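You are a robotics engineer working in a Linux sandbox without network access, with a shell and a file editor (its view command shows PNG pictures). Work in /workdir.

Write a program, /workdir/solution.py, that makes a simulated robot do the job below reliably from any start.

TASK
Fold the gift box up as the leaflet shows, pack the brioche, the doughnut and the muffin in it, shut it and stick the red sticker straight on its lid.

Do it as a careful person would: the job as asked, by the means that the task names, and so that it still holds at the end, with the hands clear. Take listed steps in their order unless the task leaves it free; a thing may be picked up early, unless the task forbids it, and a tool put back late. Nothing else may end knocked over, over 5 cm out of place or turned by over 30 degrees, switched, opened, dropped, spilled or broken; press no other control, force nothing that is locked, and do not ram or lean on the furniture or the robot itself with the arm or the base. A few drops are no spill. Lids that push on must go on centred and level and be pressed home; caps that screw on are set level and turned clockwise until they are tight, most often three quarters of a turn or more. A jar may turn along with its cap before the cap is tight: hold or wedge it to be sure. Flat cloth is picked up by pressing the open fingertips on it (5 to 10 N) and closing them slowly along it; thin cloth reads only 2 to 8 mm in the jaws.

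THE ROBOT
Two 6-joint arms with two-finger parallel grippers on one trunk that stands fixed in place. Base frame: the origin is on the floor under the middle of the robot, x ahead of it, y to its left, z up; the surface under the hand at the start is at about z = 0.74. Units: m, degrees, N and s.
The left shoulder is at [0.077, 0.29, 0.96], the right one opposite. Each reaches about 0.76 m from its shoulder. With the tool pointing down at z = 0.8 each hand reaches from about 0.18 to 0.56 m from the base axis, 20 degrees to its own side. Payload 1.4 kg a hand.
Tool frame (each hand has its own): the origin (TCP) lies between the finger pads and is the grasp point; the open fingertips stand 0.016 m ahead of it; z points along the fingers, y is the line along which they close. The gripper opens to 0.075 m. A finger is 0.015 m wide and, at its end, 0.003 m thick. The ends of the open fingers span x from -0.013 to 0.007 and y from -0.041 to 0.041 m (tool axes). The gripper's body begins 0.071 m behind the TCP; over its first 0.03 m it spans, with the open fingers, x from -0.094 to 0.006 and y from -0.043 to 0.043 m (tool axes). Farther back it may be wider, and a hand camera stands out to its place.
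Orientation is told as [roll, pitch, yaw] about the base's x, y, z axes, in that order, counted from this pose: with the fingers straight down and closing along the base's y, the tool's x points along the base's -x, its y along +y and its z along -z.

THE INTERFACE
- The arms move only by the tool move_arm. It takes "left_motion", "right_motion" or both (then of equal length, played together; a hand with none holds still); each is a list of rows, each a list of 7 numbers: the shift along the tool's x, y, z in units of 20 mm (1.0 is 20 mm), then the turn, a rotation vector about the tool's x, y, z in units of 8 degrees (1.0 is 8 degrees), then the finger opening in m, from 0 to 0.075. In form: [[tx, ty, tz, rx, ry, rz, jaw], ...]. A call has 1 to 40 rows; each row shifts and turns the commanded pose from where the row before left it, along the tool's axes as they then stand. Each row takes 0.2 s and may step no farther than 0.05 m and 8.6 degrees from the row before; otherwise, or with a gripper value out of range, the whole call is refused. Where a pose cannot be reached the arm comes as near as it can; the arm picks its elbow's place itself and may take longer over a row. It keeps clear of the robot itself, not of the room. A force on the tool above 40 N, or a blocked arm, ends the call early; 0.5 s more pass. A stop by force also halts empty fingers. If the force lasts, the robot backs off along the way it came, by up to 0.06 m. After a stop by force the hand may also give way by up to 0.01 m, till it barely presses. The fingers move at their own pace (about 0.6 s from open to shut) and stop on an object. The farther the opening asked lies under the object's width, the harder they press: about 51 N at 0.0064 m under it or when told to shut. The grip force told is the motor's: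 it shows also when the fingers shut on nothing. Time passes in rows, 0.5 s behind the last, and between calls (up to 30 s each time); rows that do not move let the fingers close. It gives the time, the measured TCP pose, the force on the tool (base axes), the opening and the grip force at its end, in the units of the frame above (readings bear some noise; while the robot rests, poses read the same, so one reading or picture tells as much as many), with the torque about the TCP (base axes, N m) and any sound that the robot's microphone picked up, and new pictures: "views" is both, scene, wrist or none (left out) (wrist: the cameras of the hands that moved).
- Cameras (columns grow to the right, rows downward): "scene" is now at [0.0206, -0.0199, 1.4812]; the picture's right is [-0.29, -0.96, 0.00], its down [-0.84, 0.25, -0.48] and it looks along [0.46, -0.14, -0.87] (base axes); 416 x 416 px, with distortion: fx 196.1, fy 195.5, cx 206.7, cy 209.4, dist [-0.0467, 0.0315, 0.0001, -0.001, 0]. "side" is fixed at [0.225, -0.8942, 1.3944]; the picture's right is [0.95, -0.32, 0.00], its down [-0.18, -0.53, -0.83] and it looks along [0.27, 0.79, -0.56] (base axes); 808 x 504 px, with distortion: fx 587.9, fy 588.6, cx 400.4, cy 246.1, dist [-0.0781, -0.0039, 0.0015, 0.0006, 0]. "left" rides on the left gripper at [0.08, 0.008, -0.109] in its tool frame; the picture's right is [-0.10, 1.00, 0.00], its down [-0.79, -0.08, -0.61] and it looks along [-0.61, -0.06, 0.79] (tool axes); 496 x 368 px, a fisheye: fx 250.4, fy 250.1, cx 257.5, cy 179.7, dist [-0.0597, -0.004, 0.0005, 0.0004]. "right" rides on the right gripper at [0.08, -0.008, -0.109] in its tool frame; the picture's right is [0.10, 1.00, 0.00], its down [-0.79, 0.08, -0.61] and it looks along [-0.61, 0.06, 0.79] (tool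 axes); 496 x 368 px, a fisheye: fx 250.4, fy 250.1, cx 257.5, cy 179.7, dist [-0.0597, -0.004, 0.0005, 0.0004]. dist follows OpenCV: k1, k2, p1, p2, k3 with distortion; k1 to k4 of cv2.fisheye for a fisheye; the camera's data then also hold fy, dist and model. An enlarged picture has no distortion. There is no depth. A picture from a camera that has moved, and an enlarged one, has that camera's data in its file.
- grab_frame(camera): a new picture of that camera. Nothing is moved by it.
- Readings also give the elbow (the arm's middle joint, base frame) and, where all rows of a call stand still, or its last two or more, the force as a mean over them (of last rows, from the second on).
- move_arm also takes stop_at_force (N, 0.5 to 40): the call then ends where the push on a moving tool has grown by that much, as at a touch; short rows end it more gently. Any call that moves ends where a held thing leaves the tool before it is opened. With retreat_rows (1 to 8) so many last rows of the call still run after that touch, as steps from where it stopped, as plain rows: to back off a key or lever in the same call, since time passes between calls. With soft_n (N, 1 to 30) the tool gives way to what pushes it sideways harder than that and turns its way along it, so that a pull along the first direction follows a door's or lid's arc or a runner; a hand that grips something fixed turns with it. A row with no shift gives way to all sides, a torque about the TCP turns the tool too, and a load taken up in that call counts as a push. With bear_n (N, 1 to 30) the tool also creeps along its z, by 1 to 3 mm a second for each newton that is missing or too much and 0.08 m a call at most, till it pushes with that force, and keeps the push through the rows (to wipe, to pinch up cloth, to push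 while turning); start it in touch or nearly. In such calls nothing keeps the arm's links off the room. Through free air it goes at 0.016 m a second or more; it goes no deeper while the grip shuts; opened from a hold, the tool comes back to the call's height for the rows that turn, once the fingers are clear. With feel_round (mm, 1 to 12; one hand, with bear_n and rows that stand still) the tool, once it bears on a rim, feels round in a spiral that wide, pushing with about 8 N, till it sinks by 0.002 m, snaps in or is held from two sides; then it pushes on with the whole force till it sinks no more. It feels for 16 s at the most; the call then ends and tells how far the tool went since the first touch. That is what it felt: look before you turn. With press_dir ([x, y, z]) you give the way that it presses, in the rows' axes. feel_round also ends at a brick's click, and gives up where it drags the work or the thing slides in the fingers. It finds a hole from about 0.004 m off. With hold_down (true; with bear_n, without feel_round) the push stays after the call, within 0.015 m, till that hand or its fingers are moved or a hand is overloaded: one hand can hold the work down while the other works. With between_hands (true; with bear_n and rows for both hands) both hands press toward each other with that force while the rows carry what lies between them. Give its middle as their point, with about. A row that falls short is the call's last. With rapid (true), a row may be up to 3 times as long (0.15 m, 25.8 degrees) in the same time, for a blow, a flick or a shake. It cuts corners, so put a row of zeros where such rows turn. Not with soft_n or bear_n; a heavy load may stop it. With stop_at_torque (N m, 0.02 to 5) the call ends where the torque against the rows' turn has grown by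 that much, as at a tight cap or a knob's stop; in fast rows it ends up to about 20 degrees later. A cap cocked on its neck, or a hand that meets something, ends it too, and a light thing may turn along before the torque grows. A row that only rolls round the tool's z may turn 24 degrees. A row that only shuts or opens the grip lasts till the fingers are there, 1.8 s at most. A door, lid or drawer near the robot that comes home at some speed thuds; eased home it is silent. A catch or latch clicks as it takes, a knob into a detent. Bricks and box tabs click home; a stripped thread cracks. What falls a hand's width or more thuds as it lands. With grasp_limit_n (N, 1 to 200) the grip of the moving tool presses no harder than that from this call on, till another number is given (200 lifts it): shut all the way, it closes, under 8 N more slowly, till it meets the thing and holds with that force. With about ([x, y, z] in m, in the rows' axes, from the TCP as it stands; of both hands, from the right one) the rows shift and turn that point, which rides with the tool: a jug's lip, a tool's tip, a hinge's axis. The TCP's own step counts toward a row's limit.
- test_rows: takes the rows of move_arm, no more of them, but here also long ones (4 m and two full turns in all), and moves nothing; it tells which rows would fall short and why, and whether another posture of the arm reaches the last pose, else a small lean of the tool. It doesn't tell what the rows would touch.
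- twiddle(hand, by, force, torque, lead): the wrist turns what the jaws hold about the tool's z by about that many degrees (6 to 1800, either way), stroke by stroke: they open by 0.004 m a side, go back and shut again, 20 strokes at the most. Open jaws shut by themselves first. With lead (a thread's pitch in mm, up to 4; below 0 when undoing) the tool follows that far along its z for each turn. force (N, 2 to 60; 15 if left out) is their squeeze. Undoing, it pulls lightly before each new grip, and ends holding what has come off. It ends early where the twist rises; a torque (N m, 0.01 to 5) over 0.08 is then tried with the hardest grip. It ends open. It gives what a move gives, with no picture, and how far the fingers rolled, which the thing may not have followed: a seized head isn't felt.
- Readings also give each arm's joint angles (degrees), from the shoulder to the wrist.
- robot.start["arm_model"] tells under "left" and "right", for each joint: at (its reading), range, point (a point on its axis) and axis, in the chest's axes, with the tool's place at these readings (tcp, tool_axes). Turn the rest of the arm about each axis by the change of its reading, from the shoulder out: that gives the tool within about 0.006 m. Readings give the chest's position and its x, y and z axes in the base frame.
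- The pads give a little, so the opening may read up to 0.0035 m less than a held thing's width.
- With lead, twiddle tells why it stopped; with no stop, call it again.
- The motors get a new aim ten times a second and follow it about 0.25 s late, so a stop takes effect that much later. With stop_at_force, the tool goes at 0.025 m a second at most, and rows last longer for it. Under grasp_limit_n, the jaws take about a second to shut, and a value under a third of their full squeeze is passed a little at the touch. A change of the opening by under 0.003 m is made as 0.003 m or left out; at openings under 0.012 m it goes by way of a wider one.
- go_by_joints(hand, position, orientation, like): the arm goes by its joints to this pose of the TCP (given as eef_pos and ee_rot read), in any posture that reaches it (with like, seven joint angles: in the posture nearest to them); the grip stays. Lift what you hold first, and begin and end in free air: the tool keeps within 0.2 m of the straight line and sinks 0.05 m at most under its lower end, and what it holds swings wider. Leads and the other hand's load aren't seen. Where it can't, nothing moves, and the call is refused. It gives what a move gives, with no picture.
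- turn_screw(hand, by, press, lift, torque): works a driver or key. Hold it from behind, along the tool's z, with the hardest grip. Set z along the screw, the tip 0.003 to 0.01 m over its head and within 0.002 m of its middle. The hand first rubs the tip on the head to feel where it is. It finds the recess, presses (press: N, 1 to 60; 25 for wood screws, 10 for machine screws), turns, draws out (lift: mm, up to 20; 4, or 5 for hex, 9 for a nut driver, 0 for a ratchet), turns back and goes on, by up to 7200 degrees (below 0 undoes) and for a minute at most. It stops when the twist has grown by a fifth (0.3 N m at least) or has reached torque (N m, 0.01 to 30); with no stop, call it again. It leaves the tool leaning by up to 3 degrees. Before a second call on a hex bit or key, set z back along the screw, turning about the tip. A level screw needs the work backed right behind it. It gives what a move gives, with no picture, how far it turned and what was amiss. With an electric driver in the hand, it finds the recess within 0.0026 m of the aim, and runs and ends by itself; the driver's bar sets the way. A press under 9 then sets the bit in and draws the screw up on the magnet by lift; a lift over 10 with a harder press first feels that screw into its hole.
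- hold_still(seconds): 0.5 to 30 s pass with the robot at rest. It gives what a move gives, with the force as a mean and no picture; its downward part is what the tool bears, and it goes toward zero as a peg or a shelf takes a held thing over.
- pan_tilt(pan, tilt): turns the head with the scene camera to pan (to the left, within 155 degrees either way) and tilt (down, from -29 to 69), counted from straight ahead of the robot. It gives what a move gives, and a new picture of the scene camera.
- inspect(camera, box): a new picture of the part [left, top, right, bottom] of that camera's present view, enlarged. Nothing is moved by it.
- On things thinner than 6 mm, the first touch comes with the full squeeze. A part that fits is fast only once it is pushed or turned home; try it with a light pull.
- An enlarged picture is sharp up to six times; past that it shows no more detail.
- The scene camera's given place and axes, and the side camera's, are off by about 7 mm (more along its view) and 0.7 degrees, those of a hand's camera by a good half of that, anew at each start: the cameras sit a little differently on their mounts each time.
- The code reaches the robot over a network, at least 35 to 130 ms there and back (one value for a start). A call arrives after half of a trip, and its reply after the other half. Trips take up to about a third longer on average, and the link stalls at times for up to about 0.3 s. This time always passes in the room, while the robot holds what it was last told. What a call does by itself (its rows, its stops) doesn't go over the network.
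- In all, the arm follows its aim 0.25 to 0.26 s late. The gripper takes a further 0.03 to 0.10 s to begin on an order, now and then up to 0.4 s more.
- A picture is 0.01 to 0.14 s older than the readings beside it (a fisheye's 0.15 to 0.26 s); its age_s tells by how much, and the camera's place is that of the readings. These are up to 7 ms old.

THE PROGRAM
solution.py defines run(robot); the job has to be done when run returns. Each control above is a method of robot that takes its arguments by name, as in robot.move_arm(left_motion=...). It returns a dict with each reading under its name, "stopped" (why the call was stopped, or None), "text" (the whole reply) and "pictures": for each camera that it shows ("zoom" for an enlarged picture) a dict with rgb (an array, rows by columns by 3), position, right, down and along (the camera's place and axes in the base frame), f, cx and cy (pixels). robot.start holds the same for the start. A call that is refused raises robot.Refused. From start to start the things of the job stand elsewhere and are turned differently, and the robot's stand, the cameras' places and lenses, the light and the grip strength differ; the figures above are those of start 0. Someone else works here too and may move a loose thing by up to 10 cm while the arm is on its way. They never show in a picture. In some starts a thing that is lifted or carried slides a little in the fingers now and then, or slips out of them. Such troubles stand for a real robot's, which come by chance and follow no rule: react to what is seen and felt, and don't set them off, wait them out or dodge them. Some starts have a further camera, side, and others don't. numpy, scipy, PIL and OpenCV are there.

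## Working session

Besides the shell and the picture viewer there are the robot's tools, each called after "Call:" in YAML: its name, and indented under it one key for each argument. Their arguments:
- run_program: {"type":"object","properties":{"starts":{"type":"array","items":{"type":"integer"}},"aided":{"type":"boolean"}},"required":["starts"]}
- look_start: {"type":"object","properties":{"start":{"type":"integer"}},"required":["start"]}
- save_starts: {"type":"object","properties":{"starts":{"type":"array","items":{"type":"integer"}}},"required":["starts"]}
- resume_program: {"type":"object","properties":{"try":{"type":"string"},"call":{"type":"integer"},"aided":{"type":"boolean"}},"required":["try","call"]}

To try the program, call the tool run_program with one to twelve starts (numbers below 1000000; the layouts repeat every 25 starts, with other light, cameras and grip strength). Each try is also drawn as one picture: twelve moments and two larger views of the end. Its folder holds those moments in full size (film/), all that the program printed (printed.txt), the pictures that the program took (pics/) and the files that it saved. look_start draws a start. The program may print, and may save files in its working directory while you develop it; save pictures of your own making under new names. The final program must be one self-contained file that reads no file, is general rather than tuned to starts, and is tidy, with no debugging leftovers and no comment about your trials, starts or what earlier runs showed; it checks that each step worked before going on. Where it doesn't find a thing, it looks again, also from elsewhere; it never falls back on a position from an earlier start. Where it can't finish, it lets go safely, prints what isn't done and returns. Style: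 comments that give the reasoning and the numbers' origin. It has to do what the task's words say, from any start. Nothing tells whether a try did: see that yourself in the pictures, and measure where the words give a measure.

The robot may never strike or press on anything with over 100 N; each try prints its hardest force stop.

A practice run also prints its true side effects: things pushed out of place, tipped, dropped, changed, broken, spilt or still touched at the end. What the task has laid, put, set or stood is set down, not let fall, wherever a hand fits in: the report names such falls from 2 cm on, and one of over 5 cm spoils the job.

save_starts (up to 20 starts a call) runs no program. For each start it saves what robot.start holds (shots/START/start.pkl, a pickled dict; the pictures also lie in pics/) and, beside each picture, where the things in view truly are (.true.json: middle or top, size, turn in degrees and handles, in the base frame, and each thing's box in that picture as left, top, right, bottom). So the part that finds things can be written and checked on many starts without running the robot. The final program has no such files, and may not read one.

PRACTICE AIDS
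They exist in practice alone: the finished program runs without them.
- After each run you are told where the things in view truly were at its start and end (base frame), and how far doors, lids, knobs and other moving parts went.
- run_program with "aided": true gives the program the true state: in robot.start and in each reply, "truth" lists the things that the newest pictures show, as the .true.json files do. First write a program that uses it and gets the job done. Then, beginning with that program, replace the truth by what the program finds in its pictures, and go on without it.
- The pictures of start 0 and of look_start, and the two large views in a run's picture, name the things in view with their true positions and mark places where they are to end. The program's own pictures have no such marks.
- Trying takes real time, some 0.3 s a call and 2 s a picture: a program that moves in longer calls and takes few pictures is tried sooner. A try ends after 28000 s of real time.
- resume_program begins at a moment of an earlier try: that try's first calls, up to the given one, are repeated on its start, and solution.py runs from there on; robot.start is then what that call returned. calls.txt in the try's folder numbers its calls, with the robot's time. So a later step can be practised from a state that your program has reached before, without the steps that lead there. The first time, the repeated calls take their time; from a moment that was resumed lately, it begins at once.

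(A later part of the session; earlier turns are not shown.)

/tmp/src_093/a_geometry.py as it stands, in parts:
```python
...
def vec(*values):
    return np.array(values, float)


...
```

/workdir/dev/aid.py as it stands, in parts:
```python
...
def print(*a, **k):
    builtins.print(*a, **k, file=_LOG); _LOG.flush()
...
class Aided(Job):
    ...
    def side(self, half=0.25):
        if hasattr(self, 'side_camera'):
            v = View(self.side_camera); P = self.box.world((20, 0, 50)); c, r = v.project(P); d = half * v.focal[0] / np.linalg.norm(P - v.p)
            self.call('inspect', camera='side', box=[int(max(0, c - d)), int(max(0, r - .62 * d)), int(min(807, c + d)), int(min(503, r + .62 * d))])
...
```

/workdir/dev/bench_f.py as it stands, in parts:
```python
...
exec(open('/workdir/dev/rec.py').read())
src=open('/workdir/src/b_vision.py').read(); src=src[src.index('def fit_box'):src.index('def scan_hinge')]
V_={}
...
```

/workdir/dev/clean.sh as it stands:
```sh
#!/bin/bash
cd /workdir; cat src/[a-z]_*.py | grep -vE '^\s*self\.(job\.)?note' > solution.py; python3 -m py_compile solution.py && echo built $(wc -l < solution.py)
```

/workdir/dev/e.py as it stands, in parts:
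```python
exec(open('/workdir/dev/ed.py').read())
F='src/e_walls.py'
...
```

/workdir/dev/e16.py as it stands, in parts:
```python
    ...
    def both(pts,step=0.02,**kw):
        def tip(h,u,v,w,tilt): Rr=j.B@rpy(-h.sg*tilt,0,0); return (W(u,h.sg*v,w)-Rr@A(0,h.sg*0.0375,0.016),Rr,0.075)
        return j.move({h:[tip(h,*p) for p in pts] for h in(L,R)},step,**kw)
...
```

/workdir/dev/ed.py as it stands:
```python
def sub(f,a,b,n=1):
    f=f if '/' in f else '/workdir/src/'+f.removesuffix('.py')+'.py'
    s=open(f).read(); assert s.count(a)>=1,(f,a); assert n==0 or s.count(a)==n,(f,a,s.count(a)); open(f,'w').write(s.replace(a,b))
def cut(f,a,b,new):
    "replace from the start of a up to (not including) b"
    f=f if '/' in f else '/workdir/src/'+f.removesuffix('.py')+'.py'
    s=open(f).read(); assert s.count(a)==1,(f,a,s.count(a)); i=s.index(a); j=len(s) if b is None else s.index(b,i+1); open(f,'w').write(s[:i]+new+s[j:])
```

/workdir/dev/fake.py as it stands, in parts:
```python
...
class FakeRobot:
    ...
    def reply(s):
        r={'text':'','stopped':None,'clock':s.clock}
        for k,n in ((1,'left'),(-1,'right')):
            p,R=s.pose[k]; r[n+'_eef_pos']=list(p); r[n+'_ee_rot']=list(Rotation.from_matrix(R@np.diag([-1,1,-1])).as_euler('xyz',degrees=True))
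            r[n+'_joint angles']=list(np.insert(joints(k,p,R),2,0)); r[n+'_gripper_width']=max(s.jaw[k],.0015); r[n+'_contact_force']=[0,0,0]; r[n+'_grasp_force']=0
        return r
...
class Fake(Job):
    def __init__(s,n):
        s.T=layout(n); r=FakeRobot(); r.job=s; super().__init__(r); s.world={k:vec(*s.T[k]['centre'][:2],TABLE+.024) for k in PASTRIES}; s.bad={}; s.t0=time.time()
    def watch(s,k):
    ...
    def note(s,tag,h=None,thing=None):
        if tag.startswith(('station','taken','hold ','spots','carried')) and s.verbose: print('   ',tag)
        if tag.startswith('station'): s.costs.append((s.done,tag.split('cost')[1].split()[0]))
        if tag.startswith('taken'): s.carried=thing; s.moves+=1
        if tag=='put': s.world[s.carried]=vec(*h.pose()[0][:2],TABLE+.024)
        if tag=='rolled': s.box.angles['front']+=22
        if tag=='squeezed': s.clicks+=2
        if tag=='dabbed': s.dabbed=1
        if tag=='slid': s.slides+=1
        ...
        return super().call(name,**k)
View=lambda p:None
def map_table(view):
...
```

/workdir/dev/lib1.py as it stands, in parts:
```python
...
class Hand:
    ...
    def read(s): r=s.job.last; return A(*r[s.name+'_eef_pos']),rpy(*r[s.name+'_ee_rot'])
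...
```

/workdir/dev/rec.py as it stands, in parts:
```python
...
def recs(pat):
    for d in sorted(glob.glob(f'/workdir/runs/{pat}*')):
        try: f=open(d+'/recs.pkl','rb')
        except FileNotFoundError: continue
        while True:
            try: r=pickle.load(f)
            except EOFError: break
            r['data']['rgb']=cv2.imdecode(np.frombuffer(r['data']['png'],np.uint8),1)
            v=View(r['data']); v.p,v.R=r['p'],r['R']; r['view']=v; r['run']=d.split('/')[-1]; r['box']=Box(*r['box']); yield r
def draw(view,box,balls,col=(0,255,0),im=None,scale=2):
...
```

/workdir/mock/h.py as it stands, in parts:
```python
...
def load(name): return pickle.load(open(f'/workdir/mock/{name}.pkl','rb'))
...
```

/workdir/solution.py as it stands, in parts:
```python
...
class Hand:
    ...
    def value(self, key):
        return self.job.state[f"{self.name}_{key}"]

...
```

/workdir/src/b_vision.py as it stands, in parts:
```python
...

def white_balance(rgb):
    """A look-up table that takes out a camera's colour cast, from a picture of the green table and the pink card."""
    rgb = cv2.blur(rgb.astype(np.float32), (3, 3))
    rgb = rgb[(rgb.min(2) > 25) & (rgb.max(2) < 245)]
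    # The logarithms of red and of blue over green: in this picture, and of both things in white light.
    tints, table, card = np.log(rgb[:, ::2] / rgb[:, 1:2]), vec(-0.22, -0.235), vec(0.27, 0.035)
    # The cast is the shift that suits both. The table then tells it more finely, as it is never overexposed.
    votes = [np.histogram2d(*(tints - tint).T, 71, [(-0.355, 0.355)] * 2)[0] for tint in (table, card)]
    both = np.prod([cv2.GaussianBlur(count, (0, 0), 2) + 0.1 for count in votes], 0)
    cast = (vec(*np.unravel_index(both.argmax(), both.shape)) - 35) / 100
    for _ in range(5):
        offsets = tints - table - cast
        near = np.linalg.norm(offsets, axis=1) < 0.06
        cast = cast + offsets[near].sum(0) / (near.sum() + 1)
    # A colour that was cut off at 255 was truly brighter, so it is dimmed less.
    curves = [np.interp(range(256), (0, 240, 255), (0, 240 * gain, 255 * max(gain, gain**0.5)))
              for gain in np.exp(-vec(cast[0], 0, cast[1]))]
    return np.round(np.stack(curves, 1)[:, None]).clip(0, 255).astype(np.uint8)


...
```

```bash
cd /workdir; export OMP_NUM_THREADS=1 OPENBLAS_NUM_THREADS=1
sed -i "s/r={'text':'','stopped':None,'clock':s.clock}/r={'text':'','stopped':None,'clock':s.clock,'pictures':{}}/; s/^View=lambda p:None/View=lambda *p:None/; s/if tag=='put': s.world/if tag in ('put','pulled'): s.world/; s/s.bad={}; s.t0=time.time()/s.bad={}; s.t0=time.time(); s.balance={'scene':0}/" dev/fake.py
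sed -i "s/v=View(r\['data'\])/v=View(r['data'],np.arange(256,dtype=np.uint8))/" dev/rec.py
sed -i "s/View(self.side_camera)/View(self.side_camera, np.arange(256, dtype=np.uint8))/" dev/aid.py
cat dev/ck.py | head -20
cat > dev/cc3.py <<'E'
exec(open('/workdir/dev/rec.py').read())
import time
names = sorted(glob.glob('/workdir/shots/*'), key=lambda s:int(s.split('/')[-1]))
tiles=[]
for n in names:
    P=pickle.load(open(n+'/start.pkl','rb'))['pictures']; t0=time.time()
    L={c:white_balance(P[c]['rgb']) for c in P}
    if n.split('/')[-1] in ('249','3','2016','2003','18','2009','2000','24'):
        print(n, {c:L[c][200,0].tolist() for c in L}, round(time.time()-t0,2))
        row=[cv2.resize(View(P['scene'],L['scene']).rgb,(230,230),interpolation=cv2.INTER_AREA)]+[cv2.resize(View(P[c],L[c]).rgb,(155,115),interpolation=cv2.INTER_AREA) for c in ('left','right')]
        tiles.append(np.hstack([row[0],np.vstack(row[1:])]))
    for c in ('scene','left','right'):
        assert np.abs(L[c][200,0].astype(int)-200).max()<45,(n,c)
cv2.imwrite('dev/m.png',np.vstack([np.hstack(tiles[i:i+4]) for i in range(0,len(tiles),4)])[...,::-1])
E
(python3 dev/fake.py 22 > dev/f1.txt 2>&1 &) ; python3 dev/cc3.py; cat src/e_walls.py | sed -n 1,140p
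```

```text
import sys,pickle,glob
sys.path.insert(0,'/workdir')
exec(''.join(open(f).read() for f in sorted(glob.glob('/workdir/src/[a-z]_*.py'))))
np.set_printoptions(precision=1,suppress=True,linewidth=200)
def ck(run,n): return pickle.load(open(glob.glob(f'/workdir/runs/{run}*/ck_{n}.pkl')[0],'rb'))
def job(run,n):
    def unpack(v):
        if isinstance(v,tuple) and len(v)==2 and isinstance(v[0],str) and v[0][0]=='@':
            o=object.__new__(globals()[v[0][1:]]); o.__dict__.update(v[1]); return o
        return v
    d,hands=ck(run,n); J=object.__new__(Job); J.__dict__.update({k:unpack(v) for k,v in d.items()}); J.hands={}; J.note=lambda *a:print('   ',a[0])
    for s,h in hands.items():
        H=object.__new__(Hand); H.__dict__.update({k:unpack(v) for k,v in h.items()}); H.job=J; J.hands[s]=H
    return J
/workdir/shots/3 {'scene': [191, 200, 211], 'right': [190, 200, 210], 'left': [182, 200, 213], 'side': [188, 200, 209]} 0.33
/workdir/shots/18 {'scene': [207, 200, 189], 'right': [213, 200, 181], 'left': [192, 200, 197], 'side': [202, 200, 190]} 0.33
/workdir/shots/24 {'scene': [205, 200, 193], 'right': [215, 200, 187], 'left': [187, 200, 202], 'side': [207, 200, 190]} 0.32
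/workdir/shots/249 {'scene': [162, 200, 231], 'right': [201, 200, 200], 'left': [195, 200, 208], 'side': [197, 200, 204]} 0.3
/workdir/shots/2000 {'scene': [193, 200, 222], 'right': [191, 200, 219], 'left': [192, 200, 220], 'side': [191, 200, 220]} 0.35
/workdir/shots/2003 {'scene': [213, 200, 198], 'right': [199, 200, 198], 'left': [226, 200, 189], 'side': [197, 200, 199]} 0.34
/workdir/shots/2009 {'scene': [221, 200, 195], 'right': [202, 200, 202], 'left': [206, 200, 202], 'side': [206, 200, 200]} 0.32
/workdir/shots/2016 {'scene': [164, 200, 198], 'right': [199, 200, 199], 'left': [185, 200, 207], 'side': [199, 200, 202]} 0.32


# ---------------------------------------------------------------- the front and back walls
#
# A crease springs back by a good third, so each panel is bent far beyond where it is to stay:
# held at an angle for some seconds, it comes to rest at 0.63 times (angle - 7).

CORNERS = [(u, v, 0) for u in (-52, 52) for v in (-115, 115)]


def pinch_aim(box, side, roll, press=0):
    """One fingertip presses on the base while the other pad carries the front wall's edge up."""
    now = box.angles["front"]
    inner = 70 - 56.2 * cos(now)
    # The edge keeps its place on the pad, since the pad's friction is far above the wall's slope.
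    angle = roll + np.degrees(np.arcsin(min(0.95, sin(now) + inner / 56.2 * sin(roll))))
    jaw = inner * cos(roll) + 56.2 * cos(angle - roll)
    R = tool(sin(roll) * U + cos(roll) * W, side * U)
    return aim(box, (inner - 52, 35 * side, 1.5), R, jaw, side, -press * W)


def over_aim(box, side, press=0, at=15):
    """The open jaws upright across the front wall's edge. They push so many mm inward of their middle."""
    start = pinch_aim(box, side, 0)
    tips = box.local(start.p) - 16 * W - 2.5 * U
    return aim(box, tips, box.R.T @ start.R, 75, 0, -press * W, at=tips + at * U)


def lifting_aims(side):
    lifted = Box(ORIGIN.R, ORIGIN.p, {"front": 20})
    return [(side, over_aim(ORIGIN, side, 24)), (side, over_aim(ORIGIN, side).backed(0.03)), (side, pinch_aim(lifted, side, 36))]


def tipping_aim(box, side, tip_up, front, depth=32, jaw=0, press=0):
    """The front wall so many mm deep in the jaws, while the base is tipped up about the back crease."""
    R = rot(V, tip_up + front) @ tool(-cos(38) * U + sin(38) * side * V, side * W)
    tip = box.on("front", depth - 108, 100 * side, base=-tip_up, front=front)
    return aim(box, tip, R, jaw, 0, -press * W, at=82 * U + 90 * side * V)


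def grasp_aim(box, side, jaw=0):
    """The front wall in the jaws. A wall that is still near the table is drawn up as they close."""
    tip_up, front = -box.angles["base"], box.angles["front"]
    return tipping_aim(box, side, tip_up, front if tip_up > 15 else max(front, 66), jaw=jaw)


def pin_aim(box, side, force=0):
    """Shut fingers press the back wall on the table, leaning out of the front wall's way."""
    return aim(box, (84, 98 * side, 1.5), tool(W + 0.5 * side * V, -side * U), 0, 0, -force * W)


def tipping_aims(side):
    pin = pin_aim(ORIGIN, -side)
    return [(side, tipping_aim(ORIGIN, side, 0, 66, jaw=62).backed(0.05), pin), (side, tipping_aim(ORIGIN, side, 78, 26), pin),
            (side, tipping_aim(ORIGIN, side, 55, 0, 74, 75), pin), (-side, pin)]


class Walls(Mover):
    def slide(self, target):
        """Drags the flat blank or the shut box towards a place under a fingertip of each hand, by 50 degrees at most."""
        box, room = self.box, Room(self.obstacles())
        places = route(box, target, self.shape(), self.obstacles())[:14]
        p, R = np.array([place.p for place in places]), np.array([place.R for place in places])
        # A big panel would spread the push to its corners, where the table's friction has more lever.
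        spots, height, press, leans = [(78, 135), (0, 145), (0, 203), (165, 128), (-78, 135)], 1.5, 6, (0.15, 0.4, 0.7)
        if box.angles["lid"] > 80:
            spots, height, press = [(-25, 92), (25, 92)], 57.5, 3
        elif box.angles["front"] > 3:
            spots, leans = spots[:-1], leans[:-1]

        def presses(side, spot, lean):
            tips = p + R @ vec(*spot, height) / 1000
            # The soft arm has to be told of the table's friction, or it would stay 20 mm behind.
            pushes = [-press * W] + [press * (0.66 * unit(b - a + 1e-9) - W) for a, b in zip(tips, tips[1:])]
            path = [press_aim(side, tip, tips.mean(0), lean, push) for tip, push in zip(tips, pushes)]
            return path, min(15, self.hands[side].ease_of(path, room).min()) - 8 * lean

        def merit(pair):
            (left, left_ease), (right, right_ease) = pair
            # The hands are widest some 120 mm behind the TCP.
            apart = min(a.backed(0.12).p[1] - b.backed(0.12).p[1] for a, b in zip(left, right))
            return min(left_ease, right_ease, (apart - 0.21) * 300) + 10 * np.linalg.norm(left[0].p - right[0].p)

        options = [[presses(side, (u, k * v), lean) for u, v in spots for k in (1, -1) for lean in leans] for side in self.hands]
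        best = max(product(*options), key=merit)
        paths = {hand: path for hand, (path, _) in zip(self.hands.values(), best)}
        if merit(best) < -3:
            # Only one hand reaches. It drags the box by its middle, so that the other may join in next time.
            middle = (0 if height > 10 else 30, 0)
            ways = [(hand, *presses(side, middle, lean)) for side, hand in self.hands.items() for lean in leans]
            paths = dict([max(ways, key=itemgetter(2))[:2]])
        self.note(f"spots {[box.local(path[0].p)[:2].round().tolist() for path in paths.values()]} {merit(best):.0f}")
        for hand in self.hands.values():
            if hand is not next(iter(paths)):
                self.park(hand)
        for hand, path in paths.items():
            self.approach(hand, path[0], 0.025)
            hand.move(path[0].backed(0.008))
            hand.settle()
        self.move({hand: [path[0].backed(0), *path] for hand, path in paths.items()}, step=0.015)
        self.box = places[-1]
        self.note("slid", self.hands[1])
        self.move({hand: [path[-1].moved(0.04 * W)] for hand, path in paths.items()}, step=0.015)
        self.survey()

    def slide_to(self, aims):
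        """Slides the box to where the hands reach the aims."""
        for _ in range(7):
            target = self.make_room(self.shape(), aims)
            # A slide ends some 5 mm off its target, so a shorter one gains nothing.
            if np.abs(target.world(CORNERS) - self.box.world(CORNERS)).max() < 0.008:
                break
            self.slide(target)

    def lift_front(self, hand):
        """One lift of the front wall, from over it. Each leaves it higher, so that the next gets a better grip."""
        box, side = self.box, hand.side
        flat, start = box.angles["front"] < 4, over_aim(box, side)
        self.approach(hand, start)
        hand.move(start.backed(0.008))
        hand.settle()
        self.look(hand)
        # A push that began in the air would swing the soft wrist aside.
        hand.move(start.backed(-0.002), step=0.004)
        at = 15 if box.angles["front"] < 5 else 33
        hand.move(over_aim(box, side, 24, at), step=0.01)
        for _ in range(2 * flat):
            # The outer fingertip has to be on the table, 1.5 mm lower than the inner one, to catch the edge.
            high = hand.tip(-side)[2] - hand.tip(side)[2] + 1.5
            self.note(f"high {high:.1f}")
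            if high > 0.7:
                at -= min(6 * high, 18)
                hand.move(over_aim(box, side, 24, at))
        hand.grip(0, 9)
        self.note("shut", hand)
        # If a stop on force cuts the roll short, the wall has still been lifted part of the way.
        with suppress(Trouble):
            hand.move(*[pinch_aim(box, side, roll, 21).opened(0) for roll in np.linspace(0, 22 if flat else 36, 8)[1:]], step=0.01)
        self.note("rolled", hand)
        if not flat:
```

View /workdir/dev/m.png

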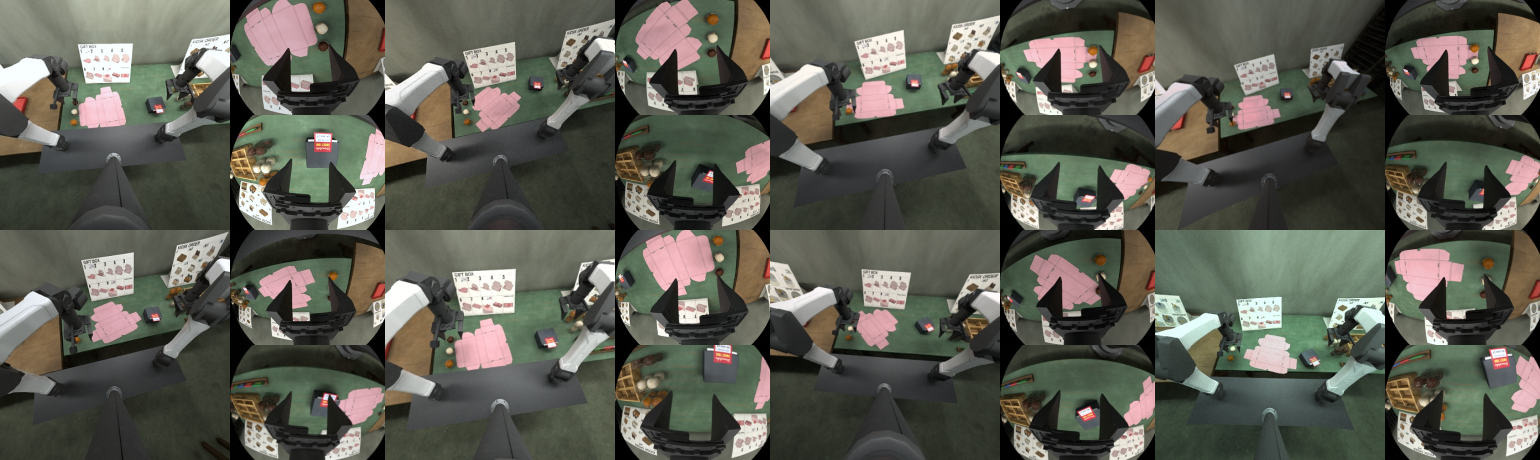

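```bash
cd /workdir; export OMP_NUM_THREADS=1 OPENBLAS_NUM_THREADS=1
cat > /tmp/e2.py <<'E'
exec(open('/workdir/dev/ed.py').read())
sub('b_vision.py','rgb = rgb[(rgb.min(2) > 25) & (rgb.max(2) < 245)]','rgb = rgb[(rgb.min(2) > 25) & (rgb[..., 1] < 235)]')
sub('b_vision.py','''    cast = (vec(*np.unravel_index(both.argmax(), both.shape)) - 35) / 100
''','''    # A cast is mostly warm or cool: what it adds to red, it takes from blue.
    red, blue = casts = np.mgrid[-35:36, -35:36] / 100
    cast = casts.reshape(2, -1)[:, np.argmax(np.log(both) - ((red + blue) / 0.1)**2 - ((red - blue) / 0.25)**2)]
''')
sub('b_vision.py','as it is never overexposed','as the card may be overexposed')
E
python3 /tmp/e2.py
cat > dev/cc4.py <<'E'
src=open('/workdir/dev/rec.py').read(); exec(src)
code=open('/workdir/src/b_vision.py').read(); code=code[code.index('def white_balance'):code.index('    for _ in range(5):\n        offsets')]+"""    S=np.log(both) - ((red + blue) / 0.1)**2 - ((red - blue) / 0.25)**2
    return cast, S.max()-S[np.hypot(red-cast[0],blue-cast[1])>0.1].max()
"""
G={**globals()}; exec(code,G)
names = sorted(glob.glob('/workdir/shots/*'), key=lambda s:int(s.split('/')[-1]))
for n in names:
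    P=pickle.load(open(n+'/start.pkl','rb'))['pictures']; line=n.split('/')[-1].rjust(5)
    for c in ('scene','left','right'):
        L=white_balance(P[c]['rgb']); g=-np.log(L[200,0,::2]/200); c0,m=G['white_balance'](P[c]['rgb'])
        line+=' | %5.2f %5.2f m%4.1f'%(*g,m)
    if min(float(x) for x in re.findall(r'm ?([\d.]+)',line))<4.5 or n[-3:] in ('249','016'): print(line)
E
python3 dev/cc4.py; cat dev/f1.txt
```

```text
  249 |  0.21 -0.14 m 7.8 |  0.03 -0.04 m 8.3 | -0.00 -0.00 m 9.8
 2009 | -0.10  0.03 m 3.9 | -0.03 -0.01 m 9.8 | -0.01 -0.01 m 8.2
 2016 |  0.06 -0.03 m 4.8 |  0.08 -0.03 m 9.7 |  0.01  0.01 m 7.3
```

```bash
cd /workdir; sleep 45; cat dev/f1.txt; dev/clean.sh; python3 -m pyflakes solution.py 2>&1 | head; grep -n "note" solution.py | head
```

```text
#### layout 22
Done.
  688s cpu 57 pastry moves 4 slides 3 costs 1:8.5 1:1.8 2:5.2 2:0.0 3:6.1 3:8.2 3:2.9 3:2.9 3:4.6 3:2.5 3:10.1 3:3.7 4:5.4 4:5.4 5:3.2 5:0.5 6:11.2 7:4.6 7:0.0
  bad {('things', 'r', 'prepare_side', 'lift_flap'): -5, ('things', 'r', 'build_side', 'roll_side'): -5, ('things', 'r', 'label', 'take_sticker'): -1, ('arm', 'r', 'label', 'place_sticker'): -7}
built 2547
python3.13: No module named pyflakes
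```

```bash
cd /workdir; sed -n 140,310p src/e_walls.py
```

```text
        if not flat:
            self.wait(2)
        hand.jaw = min(0.075, hand.width() + 0.003)
        hand.move(hand.goal.moved(0.005 * W).opened(hand.jaw), start.moved(0.05 * W + 0.005 * box.R[:, 0]))

    def clear_blank(self):
        self.find_pastries()
        for _ in range(5):
            on_it = [name for name, place in self.pastries.items() if self.off_card(place) < 0.022]
            if not on_it:
                return
            self.pull_free(max(on_it, key=lambda name: self.pastries[name][0]))
        raise Trouble("a pastry clings to the blank")

    def raise_front(self):
        self.survey(front=(0, 75))
        self.clear_blank()
        side = self.best_side(self.shape(), lifting_aims)
        for lifts in range(12):
            # From 26 degrees on a finger fits under the wall; more is safer.
            if self.box.angles["front"] > (40 if lifts < 7 else 26):
                return
            if lifts % 3 == 0:
                # Each lift drags the blank a few mm. If the wall still lies flat, the other hand tries.
                side *= -1 if lifts and self.box.angles["front"] < 4 else 1
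                self.slide_to(lifting_aims(side))
                self.calibrate_hands()
                self.park(self.hands[-side])
            self.lift_front(self.hands[side])
            self.survey(front=(0, 75))
        raise Trouble("the front wall stays down")

    def grasp_front(self, hand):
        # On a tipped base, the head camera cannot tell a wall that leans towards it from one that leans away.
        ranges = {"front": (0, 100)} if self.box.angles["base"] < -15 else {}
        for _ in range(3):
            front, start = self.box.angles["front"], grasp_aim(self.box, hand.side, 62).moved(self.box.R @ vec(-0.004, 0, -0.002))
            self.approach(hand, start, 0.05, **ranges)
            if abs(self.box.angles["front"] - front) < 10:
                break
        hand.move(start)
        hand.settle()
        hand.move(grasp_aim(self.box, hand.side), step=0.002, grip=15)
        self.pinch(hand)
        self.note("grasped", hand)

    def pin_back(self, hand):
        at = lambda *args: pin_aim(self.box, hand.side, *args)
        self.approach(hand, at(), 0.025)
        hand.move(at().backed(0.006))
        hand.settle()
        hand.move(at(), at(12), step=0.01)

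    def bend_back(self, hand):
        """Nothing gets a grip on the flat lid, so the base is turned over it, by the front wall."""
        side, other, angles = hand.side, self.hands[-hand.side], self.box.angles
        at = lambda *args, **more: tipping_aim(self.box, side, *args, **more)
        bent = angles["back"] - angles["base"]
        if bent < 15:
            self.park(hand)
            self.pin_back(other)
            self.grasp_front(hand)
        else:
            self.grasp_front(hand)
            hand.move(at(bent, max(angles["front"], 66 - bent)), step=0.015)
            angles.update(base=-bent, back=0)
            self.carry(hand, self.station(self.shape(), tipping_aims(side)[1:])[0], self.shape())
            self.pin_back(other)
        hand.move(*[at(*way) for way in ((12, 66), (28, 57), (45, 46), (62, 36), (78, 26)) if way[0] > bent - 10], step=0.015)
        self.box.angles.update(base=-40, back=0, front=50)
        hand.settle(most=3)
        self.wait(3)
        self.note("first", hand)
        self.check_grip(hand)
        # The front crease would give before the back one goes farther, so the jaws now take the base with it.
        hand.lag = np.zeros(6)
        hand.move(at(60, 30), at(42, 33))
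        hand.grip(75)
        self.box.angles.update(base=-36, front=52)
        self.glance(base=(-60, -15), front=(30, 80))
        self.note(f"rest {self.box.angles['base']:.0f} {self.box.angles['front']:.0f}", hand)
        # The open jaws come in 18 degrees steeper than the base lies, to pass on both sides of it.
        hand.move(at(np.clip(18 - self.box.angles["base"], 40, 62), 0, 74, 75), step=0.015)
        hand.settle()
        self.note("deep", hand)
        # The front wall may prop the jaws open. Each squeeze leaves it flatter, and its edge slides on as they open.
        for _ in range(3):
            if hand.grip(0, 15) < 4:
                break
            self.note("propped", hand)
            hand.grip(min(75, hand.width() * 1000 + 25))
        self.pinch(hand, 15)
        hand.move(at(70, 0, 74), grip=200)
        self.box.angles.update(base=-65, front=5)
        self.glance(base=(-80, -20), front=(0, 70))
        self.note(f"70: {self.box.angles['base']:.0f} {self.box.angles['front']:.0f}", hand)
        if self.box.angles["front"] > 25 and self.box.angles["base"] > -55:
            self.box.angles.update(base=-30, front=55)
            raise Trouble(f"the {hand.name} hand does not have the base")
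        other.move(other.goal.backed(0.03), step=0.015)
        self.box.angles.update(base=-80, front=15)
        self.park(other)
        hand.move(at(88, 0, 74))
        aims = [(side, tipping_aim(ORIGIN, side, tip_up, 0, 74)) for tip_up in (88, 153)]
        self.carry(hand, self.station(self.shape(), aims)[0], self.shape())
        hand.move(at(95, 0, 74, press=6), at(120, 0, 74, press=6), at(140, 0, 74, press=8), at(151, 0, 74, press=9))
        hand.settle([W], 5, 0.004, 1)
        self.wait(6)
        self.note("held", hand)
        hand.lag = np.zeros(6)
        hand.move(at(120, 0, 74, press=4), at(90, 0, 74, press=1))
        hand.grip(60)
        self.note("open", hand)
        hand.move(at(88, 15, 32, 60), step=0.015)
        self.pinch(hand)
        self.note("shallow", hand)

    def set_front(self, hand):
        """Lays the base down again, which lifts the lid, and bends the front wall for good."""
        side = hand.side
        at = lambda *args, **more: tipping_aim(self.box, side, *args, **more)
        tipped = self.box.angles["base"] < -15
        aims = [(side, tipping_aim(ORIGIN, side, *way)) for way in ((0, 88), (0, 136), (88, 0))[:2 + tipped]]
        aims += [(holder, hold_aim(ORIGIN, holder)) for holder in self.hands]
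        self.carry(hand, self.station(self.shape(base=0, front=88, back=0), aims)[0], self.shape())
        hand.move(*[at(60, 30), at(30, 60)] * tipped, at(0, 88, press=3), step=0.02)
        self.box.angles.update(base=0, front=80, back=63, lid=3)
        hand.settle([W])
        self.note("down", hand)
        # The wrist pushes the lid back here. Should it catch on the lid's edge instead, the wall is bent as far as it can be.
        with suppress(Trouble):
            hand.move(at(0, 100, press=5), at(0, 118, press=6), at(0, 136, press=7))
            hand.settle([W], 4, 0.003, 1)
        self.wait(5)
        self.note("over", hand)
        hand.lag = np.zeros(6)
        hand.move(at(0, 110, press=4), at(0, 82, press=1))
        hand.grip(40)
        hand.move(hand.goal.moved(0.045 * W))
        self.park(hand)

    def raise_back(self):
        ranges = {"base": (-96, 0), "back": (0, 90), "front": (0, 100)}
        try:
            self.survey(**ranges)
        except Trouble:
            # The box may have rocked over, from its base on to its lid or the other way.
            self.box.angles.update(base=-self.box.angles["back"], back=-self.box.angles["base"])
            self.survey(**ranges)
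        angles = self.box.angles
        # Either the base or the lid lies on the table.
        angles["base" if angles["back"] > -angles["base"] else "back"] = 0
        if angles["back"] - angles["base"] < 15:
            angles.update(base=0, back=0)
            hand = self.hands[self.best_side(self.shape(), tipping_aims)]
            self.slide_to(tipping_aims(hand.side))
        else:
            hand = self.handiest(lambda side: [grasp_aim(self.box, side, 62).backed(0.05), grasp_aim(self.box, side)])
        # The lid's weight opens the crease by 20 degrees when it is the lid that stands up.
        if angles["back"] < 52 and angles["base"] > -76:
            self.bend_back(hand)
        else:
            self.grasp_front(hand)
        self.set_front(hand)
        self.survey(back=(0, 90), front=(45, 100), lid=(-9, 24))
        if self.box.angles["back"] < 52 or self.box.angles["front"] < 68:
            raise Trouble("the front and back walls do not stand")
```

```bash
cd /workdir; cat > dev/lint.py <<'E'
import ast,re
src=open('/workdir/solution.py').read(); t=ast.parse(src)
for f in ast.walk(t):
    if isinstance(f,ast.FunctionDef):
        st={n.id for n in ast.walk(f) if isinstance(n,ast.Name) and isinstance(n.ctx,ast.Store)}|{a.arg for a in f.args.args}
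        ld={n.id for n in ast.walk(f) if isinstance(n,ast.Name) and isinstance(n.ctx,ast.Load)}
        u=st-ld-{'_','self'}
        if u: print('unused',f.name,u)
        if len(re.findall(r'\b'+f.name+r'\b',src))<2 and f.name not in('run','__init__'): print('uncalled',f.name)
for n in t.body:
    if isinstance(n,(ast.Assign,ast.Import,ast.ImportFrom)):
        names=[x.id for x in ast.walk(n) if isinstance(x,ast.Name) and isinstance(x.ctx,ast.Store)] if isinstance(n,ast.Assign) else [(a.asname or a.name) for a in n.names]
        for x in names:
            if len(re.findall(r'\b'+x+r'\b',src))<2: print('unused global',x)
import builtins
defined={n.id for n in ast.walk(t) if isinstance(n,ast.Name) and isinstance(n.ctx,ast.Store)}|{n.name for n in ast.walk(t) if isinstance(n,(ast.FunctionDef,ast.ClassDef))}|{a.arg for a in ast.walk(t) if isinstance(a,ast.arg)}|{(a.asname or a.name) for a in ast.walk(t) if isinstance(a,ast.alias)}|set(dir(builtins))|{'why'}
print('undefined',{n.id for n in ast.walk(t) if isinstance(n,ast.Name)}-defined)
attrs={n.attr for n in ast.walk(t) if isinstance(n,ast.Attribute) and isinstance(n.value,ast.Name) and n.value.id in('self','hand','other','holder') and isinstance(n.ctx,ast.Load)}
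have={n.attr for n in ast.walk(t) if isinstance(n,ast.Attribute) and isinstance(n.ctx,ast.Store)}|defined
print('attrs',attrs-have)
E
python3 dev/lint.py; cp solution.py /tmp/solution_096.py; rm -rf /tmp/src_096; cp -r src /tmp/src_096
```

```text
uncalled wrap
uncalled on_level
unused stuck {'seen'}
unused work {'attempt'}
undefined set()
attrs set()
```

```bash
cd /workdir; grep -n -A3 "def wrap" src/a_geometry.py; grep -n "wrap\b\|on_level" dev/aid.py src/*.py | head; cat src/h_sticker.py; cat src/g_lid.py
```

```text
57:def wrap(degrees):
58-    return (degrees + 180) % 360 - 180
59-
60-
dev/aid.py:39:        if t and h: s += f" box{ints(self.box.local(vec(*t['centre']) + self.offset))} {wrap(t['yaw'] + 90 - heading(self.box.R)):.0f} t{t['tilt']:.0f}"
dev/aid.py:43:            if 'yaw' in o: s += f" yaw{wrap(o['yaw'] - t['yaw']):.0f}"
dev/aid.py:59:            s = f'off{ints(d[:2] * 1000)} {wrap(heading(box.R) - heading(T.R)):.1f}'
dev/aid.py:69:        if b and s: print(f"   edge {self.edge:.3f}({b['centre'][0] - .095:.2f}) left {self.left_edge:.3f}({b['centre'][1] + .105:.2f}) sticker off{ints((self.sticker.p - s['centre']) * 1000)} {wrap(heading(self.sticker.R) - s['yaw'] - 90):.0f}")
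src/a_geometry.py:57:def wrap(degrees):
src/b_vision.py:59:    def on_level(self, pixels, z):


# ---------------------------------------------------------------- the sticker

def tab_aim(frame, hold, u, z, jaw=0):
    """The lower fingertip near the sticker's end. The jaws slope by 45 degrees, since the arm cannot
    come in flatter at every feeder; hold tells the camera's side and how the hand leans sideways."""
    side, lean = hold
    return aim(frame, (u, 0, z), rot(V, -45) @ rot(U, lean) @ tool(W, side * U), jaw, -side)


def lid_top(box):
    return Box(box.R, box.world((0, 0, 57.5)))


def dab_aim(box, u, v, z=0, force=0):
    """The left hand's shut fingers on the shut lid."""
    return aim(lid_top(box), (u, v, z), leaning(1, 35, 0, 1), 0, 0, -force * W)


def sticking_aims(box, hold):
    tab = lambda u, z: tab_aim(lid_top(box), hold, u, z)
    aims = [(-1, tab(0, 60)), (-1, tab(-17, 5), dab_aim(box, 20, 0)), (-1, tab(-50, 5)), (1, dab_aim(box, 80, 50, 35), tab(0, 50))]
    return aims + [(1, dab_aim(box, u, -20)) for u in (25, -25)]


class Labeller(Lid):
    def best_hold(self):
        """The hold with which the right hand reaches both the feeder and, at some place, the lid best."""
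        room, costs = Room(self.fixed), {}
        for hold in product((1, -1), range(-45, 46, 15)):
            at = lambda *args: tab_aim(self.sticker, hold, *args)
            margin = self.hands[-1].ease_of([at(-34, -12, 36).backed(0.04), at(-18, 5), at(-40, 80)], room).min()
            costs[hold] = max(18 - margin, 0)**2 / 20 + (hold[1] / 15)**2
        holds = sorted(costs, key=costs.get)[:6]
        return min(holds, key=lambda hold: costs[hold] + self.station(self.shape(), sticking_aims(ORIGIN, hold))[1])

    def spot_sticker(self, hand, frame, shift, degrees):
        """The sticker's frame as the hand's camera sees it."""
        seen, share = fit_sticker(self.hand_view(hand), frame, self.balls(), shift, degrees)
        self.note(f"sticker {frame.local(seen.p)} {np.degrees(rotvec(frame.R.T @ seen.R))} {share:.2f}")
        if share < 0.5:
            raise Trouble(f"the {hand.name} camera does not find the sticker")
        return seen

    def take_sticker(self, hold):
        """Takes the sticker by the 24 mm that stand out over the feeder's edge, and peels it off."""
        hand, frame = self.hands[-1], self.sticker
        at = lambda *args: tab_aim(frame, hold, *args)
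        hand.travel(at(-34, -12, 36).backed(0.04))
        frame = self.spot_sticker(hand, frame, 0.012, 3)
        hand.move(at(-36, -12, 36).backed(0.01))
        hand.settle()
        frame = self.spot_sticker(hand, frame, 0.004, 1.5)
        hand.move(at(-36, -12, 36), at(-26, -12, 36), step=0.01)
        hand.settle()
        hand.move(at(-21, -3, 18), at(-18.5, 5, 4), step=0.004)
        hand.grip(0)
        hand.laden = hold
        hand.move(at(-24, 20), step=0.004)
        hand.move(at(-25, 50), at(-40, 80), step=0.008)
        self.note("off", hand, "red sticker")

    def place_sticker(self):
        hand, other, box = self.hands[-1], self.hands[1], self.box
        hold, lid, dab = hand.laden, lid_top(box), lambda *args: dab_aim(box, *args)
        self.approach(hand, tab_aim(lid, hold, 0, 60), 0)
        hand.move(tab_aim(lid, hold, 0, 50))
        hand.settle()
        self.approach(other, dab(80, 50, 35), 0)
        # The sticker hangs straight on from the pads, with 18 of its 70 mm between them.
        R = lid.R @ rot(V, 45)
        hanging = Box(R, lid.world((0, 0, 50)) + 0.017 * R[:, 0])
        seen = self.spot_sticker(other, hanging, (0.008, 0.008, 0.003), (2, 8, 6))
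        self.note("over", hand, "red sticker")
        along, aside, _ = hanging.local(seen.p)
        # Seen nearly edge-on, its twist is known only roughly, so half of it is made up for.
        frame, free = Box(lid.R @ rot(W, -heading(R.T @ seen.R) / 2), lid.world((0, -aside, 0))), 52 + along
        # With its far edge on the lid, the sticker rolls down in an arc that keeps its length.
        arc = [tab_aim(frame, hold, 35 - free * reach, free * height)
               for reach, height in ((0.7, 0.85), (0.7, 0.7), (0.81, 0.55), (0.9, 0.37), (0.95, 0.19), (0.98, 0.1))]
        hand.move(arc[0])
        hand.settle()
        hand.move(*arc[1:], step=0.004)
        # The glue holds on to the lower finger too, so the other hand presses the far end down meanwhile.
        other.move(dab(25, 20, 20), dab(20, 0, 10), dab(20, 0), dab(20, 0, 0, 4), step=0.012)
        hand.laden = None
        hand.move(tab_aim(frame, hold, 35 - free, 4, 12), step=0.003)
        hand.move(tab_aim(frame, hold, -50, 5, 12), tab_aim(frame, hold, -55, 30, 12), step=0.006)
        self.note("out", hand, "red sticker")
        self.park(hand)

    def press_sticker(self):
        """The box would slide under a wipe, so the sticker is pressed on spot by spot."""
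        hand, dab = self.hands[1], lambda *args: dab_aim(self.box, *args)
        if not hand.goal.wrench.any():
            self.approach(hand, dab(0, 0, 10))
        for u, v in ((0, 0), (-14, 0), (-28, 0), (-25, 20), (-25, -20), (10, -20), (10, 20), (29, 0)):
            hand.move(hand.goal.backed(0), hand.goal.moved(0.008 * W), dab(u, v, 8), dab(u, v), dab(u, v, 0, 4), step=0.012)
        hand.move(hand.goal.moved(0.04 * W))
        self.note("dabbed", hand, "red sticker")
        self.park(hand)

    def stuck(self):
        """Whether the head camera sees the sticker on the lid."""
        lid = lid_top(self.box)
        seen, share = fit_sticker(self.head_view(lid.p, 0.1), lid, self.balls(), (0.01, 0.01, 0.001), (1, 1, 6))
        self.note(f"stuck {lid.local(seen.p)} {heading(lid.R.T @ seen.R):.1f} {share:.2f}")
        return share > 0.5

    def label(self):
        hand = self.hands[-1]
        if hand.laden:
            # If the sticker is still on its feeder, the jaws missed it.
            with suppress(Trouble):
                self.find_sticker()
                hand.laden = None
        self.survey()
        if not hand.laden and not self.stuck():
            self.find_sticker()
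            hold = self.best_hold()
            self.note(f"hold {hold}")
            self.slide_to(sticking_aims(ORIGIN, hold))
            self.park(self.hands[1])
            self.take_sticker(hold)
            self.survey()
        if hand.laden:
            self.place_sticker()
        self.press_sticker()
        self.shut()
        if not self.stuck():
            raise Trouble("the sticker is not on the lid")


# ---------------------------------------------------------------- packing and shutting

def tuck_aim(box, side, angle, jaw=0, press=0):
    """The tuck flap 25 mm deep in the jaws."""
    tip = box.on("tuck", 235, 30 * side, tuck=angle)
    R = leaning(side, 20, 90 - box.angles["back"] - box.angles["lid"] - angle, 1)
    return aim(box, tip, R, jaw, 0, -press * W, at=box.on("lid", 209.3, 30 * side))


def wing_aim(box, side, angle, off=3, ahead=0):
    """The front finger on the outside of a wing, and the rear finger behind the lid, which may give way ahead."""
    name = "wing" + SIDE_NAME[side]
    tip = box.on(name, 160, 143 * side, -off, **{name: angle}) - ahead * U
    jaw = box.on("lid", 160, 0)[0] - tip[0] + np.interp(angle, (90, 140), (12, 4))
    return aim(box, tip, leaning(side, 52), np.clip(jaw, 20, 70), side)


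def backstop_aim(box, side, off=0, force=0):
    """The flat side of the shut fingers behind the back wall; the hand lies out past the lid."""
    R = rot(W, -side * 3) @ rot(U, -side * 62) @ tool(W, V)
    return aim(box, (58.5 + off, 42 * side, 36), R, 0, 0, -force * U)


def tucking_aim(box, side, lid, tuck, off=1):
    """The front fingertip on the outside of the tuck flap and the rear one on the lid. The forces
    are those of the two creases."""
    tip = box.on("tuck", 240, -35 * side, -off, lid=lid, tuck=tuck)
    push = np.interp(tuck, (45, 110), (0, 2.5)) * rot(V, -lid - tuck) @ -U + lid / 28 * rot(V, -lid) @ -U
    R = leaning(side, 15, -np.clip(lid - 32, 0, 36), 1)
    return aim(box, tip, R, np.interp(tuck, (60, 100), (50, 36)), -side, push)


def lid_aim(box, side, lid, press=0, lean=5, jaw=60):
    """The rear finger on the lid, and the front finger clear of the box."""
    return aim(box, box.on("lid", 183, -35 * side, -1, lid=lid), leaning(side, 15, -lean, 1), jaw, side, -press * W)


def shutting_aims(shape, side):
    stop = backstop_aim(shape, -side, 14)
    alone = [tuck_aim(shape, side, 0, 50).backed(0.045), tuck_aim(shape, side, 84)]
    paired = [tucking_aim(shape, side, 0, 45, 10).backed(0.035), tucking_aim(shape, side, 52, 103),
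              tucking_aim(shape, side, 70, 106), lid_aim(shape, side, 72), lid_aim(shape, side, 90)]
    return [(side, goal) for goal in alone] + [(side, goal, stop) for goal in paired] + [(-side, stop), (-side, stop.backed(0.03))]


class Lid(Sides):
    def pack(self, name):
        """Puts a pastry in the farthest free place: the box is 220 mm long inside, a pastry takes 66."""
        hand, box = self.hands[1], self.box
        v = max(range(-66, 67, 3), key=lambda v: min([62] + [abs(v - taken) for taken in self.packed.values()]))
        self.take(name)
        # The pastry passes 12 mm over the wall.
        hand.travel(pastry_aim(box.world((-25, 170, 0)), heading(box.R), 66 + hand.laden[2]))
        hand.move(pastry_aim(box.world((-15, v, 0)), heading(box.R), 68 + hand.laden[2]))
        self.look(hand)
        self.set_down(box.world((-5, v, 0)), heading(box.R), 1.5)
        self.note("packed", hand, name)

    def pack_pastries(self):
        self.survey()
        self.find_pastries()
        shape = self.shape()
        aims = [(1, pastry_aim(shape.world((-5, v, 0)), 0, height, 58)) for v in (-66, 66) for height in (0, 70)]
        aims += [(side, goal) for side in self.hands for goal in (wing_aim(shape, side, 0, 20), hold_aim(shape, side))]
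        if self.pastries and not same_place(self.make_room(shape, aims), self.box):
            self.move_box(self.holder(), shape, aims)
        for hand in self.hands.values():
            self.let_go(hand)
        for _ in range(5):
            self.search_pastries()
            if self.pastries:
                self.pack(min(self.pastries, key=lambda name: self.pastries[name][0]))
                self.find_pastries()
                self.survey()
        if len(self.packed) < len(PASTRIES):
            raise Trouble("not in the box: " + ", ".join(PASTRIES.keys() - self.packed.keys()))

    def holder(self):
        """The hand that holds the box, else the one that reaches it best."""
        holding = [hand for hand in self.hands.values() if hand.holding]
        return holding[0] if holding else self.handiest(lambda side: [hold_aim(self.box, side, 40).backed(0.045), hold_aim(self.box, side)])

    def bend_wing(self, hand, ahead):
        """Folds a wing flat on the lid. Returns the opening at which the jaws stopped."""
        box, side = self.box, hand.side
        name = "wing" + SIDE_NAME[side]
        at = lambda *args: wing_aim(box, side, *args)
        self.approach(hand, at(box.angles[name], 20), 0.035)
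        start = box.angles[name]
        hand.move(at(start, 20))
        hand.settle()
        hand.move(*[at(angle, 3, ahead) for angle in (*np.arange(start, 90, 12), 100, 113, 126, 140)], step=0.012)
        # Only a wing that is squeezed flat on the lid springs back no farther than square.
        squeezed = hand.grip(0, 15)
        self.wait(0.5)
        self.note("squeezed", hand)
        hand.move(*[at(angle) for angle in (140, 120, 100, 80)], at(80).backed(0.045), step=0.015)
        self.park(hand)
        # Lid and wing together read 4 to 6 mm.
        box.angles[name] = 95
        self.survey(**{name: (80, 110) if 3 < squeezed < 9 else (0, 85)})
        return squeezed

    def bend_wings(self):
        self.survey(wing_left=(0, 110), wing_right=(0, 110))
        ahead = {1: 5, -1: 5}
        for side in (1, -1) * 3:
            if self.box.angles["wing" + SIDE_NAME[side]] < 86:
                shape = self.shape()
                goals = [wing_aim(shape, side, angle, 20).backed(0.035) for angle in (0, 80)] + [wing_aim(shape, side, 140)]
                aims = [(side, goal, hold_aim(shape, -side)) for goal in goals]
                self.move_box(self.hands[-side], shape, aims + [(side, hold_aim(shape, side))])
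                holder = self.hands[-side]
                holder.move(holder.goal.pushing(-6 * W, self.box.p - holder.goal.p))
                self.survey(lid=(-6, 15))
                # Empty jaws have stayed behind the lid.
                ahead[side] += 7 if self.bend_wing(self.hands[side], ahead[side]) < 0.7 else -6
                holder.move(holder.goal.backed(0))
        if min(self.box.angles["wing_left"], self.box.angles["wing_right"]) < 80:
            raise Trouble("the lid's wings do not stay bent")

    def bend_tuck(self, hand):
        """Bends the tuck flap only half way: its spring against the front wall is all that keeps the lid shut."""
        box, side = self.box, hand.side
        self.approach(hand, tuck_aim(box, side, box.angles["tuck"], 50), 0.045)
        start = box.angles["tuck"]
        hand.move(tuck_aim(box, side, start, 50))
        hand.settle()
        self.pinch(hand)
        hand.move(*[tuck_aim(box, side, angle, press=6) for angle in np.linspace(start, 84, 11)])
        hand.settle()
        self.wait(3)
        self.note("bent", hand)
        hand.lag = np.zeros(6)
        hand.move(*[tuck_aim(box, side, angle, press=press) for angle, press in ((68, 5), (56, 3), (45, 0))])
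        hand.grip(30)
        hand.move(hand.goal.backed(0.04))
        box.angles["tuck"] = 45
        self.park(hand)
        self.survey(tuck=(0, 80))

    def tuck_in(self, hand):
        """Brings the lid down with the tuck flap held in, while the other hand keeps the box from sliding away."""
        box, side, other = self.box, hand.side, self.hands[-hand.side]
        at = lambda *args, **more: tucking_aim(box, side, *args, **more)
        stop = lambda *args: backstop_aim(box, -side, *args)
        self.approach(other, stop(14))
        other.move(stop(10), stop(3), step=0.015)
        other.settle()
        lid, tuck = box.angles["lid"], box.angles["tuck"]
        self.approach(hand, at(lid, tuck, off=10), 0.035, lid=(lid - 9, lid + 9), tuck=(30, 80))
        lid, tuck = box.angles["lid"], box.angles["tuck"]
        hand.move(at(lid, tuck, off=8))
        hand.settle()
        hand.move(*[at(angle, tuck + 12) for angle in np.linspace(lid, 48, 6)], step=0.015)
        other.move(stop(0))
        hand.settle()
        self.note("48", hand)
        # The flap's edge reaches the front wall's top at 56 degrees; by then it must be over 100 to pass inside.
        for lid, tuck in ((50, 76), (51, 92), (52, 103), (53, 108), (57, 108), (61, 108), (65, 108), (70, 106)):
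            self.move({hand: [at(lid, tuck)], other: [stop(0, (tuck - 60) / 30)]}, step=0.008)
            self.note(f"{lid} {tuck}", hand)
            hand.catch_up(most=3)
            other.catch_up()
            if lid == 53:
                box.angles.update(lid=lid, tuck=tuck)
                self.look(hand, lid=(47, 59), tuck=(96, 114))
                if box.angles["tuck"] < 88:
                    # A lid that went on down now would keep too little spring for another try.
                    hand.move(at(45, 60), at(30, 45, 10), step=0.012)
                    box.angles.update(lid=30, tuck=48)
                    raise Trouble("the tuck flap does not pass inside")
        # Under 62 degrees the flap would jump out over the wall, so the lid goes well down before the jaws open.
        hand.lag, other.lag = np.zeros(6), np.zeros(6)
        self.move({hand: [lid_aim(box, side, 76, 3, 22, 36), lid_aim(box, side, 80, 3.5, 10, 42)], other: [stop(1), stop(2)]}, step=0.008)
        self.note("80", hand)
        self.press_lid(hand)
        other.move(stop(15), stop(15).backed(0.05))
        self.park(other)

    def press_lid(self, hand):
        """The longer the lid is held down, the less its crease pulls it open again."""
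        box, side = self.box, hand.side
        hand.move(lid_aim(box, side, 83, 4), lid_aim(box, side, 90, 6), step=0.008)
        self.wait(6)
        self.note("90", hand)
        hand.move(lid_aim(box, side, 90).moved(0.06 * W), step=0.012)
        box.angles.update(lid=90, tuck=88)
        self.park(hand)

    def find_lid(self, **ranges):
        """From above, a lid that has sprung half open has the outline of a shut one. The edges within tell them apart."""
        self.survey(**ranges)
        box = self.box
        if box.angles["lid"] > 15:
            view, balls = self.head_view(box.world((0, 0, 50)), 0.17), self.balls()
            spreads = {**dict.fromkeys(HINGES, 2), "base": 0.5, "lid": 10, "tuck": 10}
            guesses = box, box.folded({"lid": 90, "tuck": 88}), box.folded({"lid": 53, "tuck": 55})
            fits = [fit_box(view, guess, balls, box.p, BOX_DOUBT, spreads)[0] for guess in guesses]
            best = max(fits, key=lambda fit: inner_share(view, fit, balls))
            box.angles.update(lid=min(best.angles["lid"], 91), tuck=best.angles["tuck"])
            self.note(f"lid {best.angles['lid']:.0f} tuck {best.angles['tuck']:.0f}", self.hands[1])

    def shut(self):
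        # Seen edge-on, a tuck flap that has been bent might be taken for a flat one.
        self.find_lid(lid=(0, 93), tuck=(35 * (self.box.angles["tuck"] > 32), 100))
        if self.box.angles["lid"] > 89:
            return
        shape = self.shape(lid=0)
        hand = self.hands[self.best_side(shape, lambda side: shutting_aims(shape, side))]
        # Under a lid that leans farther, no hand gets at the front wall.
        if self.box.angles["lid"] < 10:
            self.move_box(self.holder(), shape, shutting_aims(shape, hand.side))
            self.let_go(self.holder())
        for _ in range(2):
            if self.box.angles["tuck"] < 32:
                self.survey(lid=(-6, 15))
                self.bend_tuck(hand)
        if self.box.angles["lid"] < 72:
            self.tuck_in(hand)
            self.find_lid(lid=(30, 93))
        for _ in range(2):
            # Only a tuck flap that is inside keeps the lid so low.
            if 72 <= self.box.angles["lid"] <= 89:
                self.approach(hand, lid_aim(self.box, hand.side, self.box.angles["lid"]))
                self.press_lid(hand)
                self.find_lid(lid=(30, 93))
        if self.box.angles["lid"] < 86:
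            raise Trouble("the lid does not stay shut")
```

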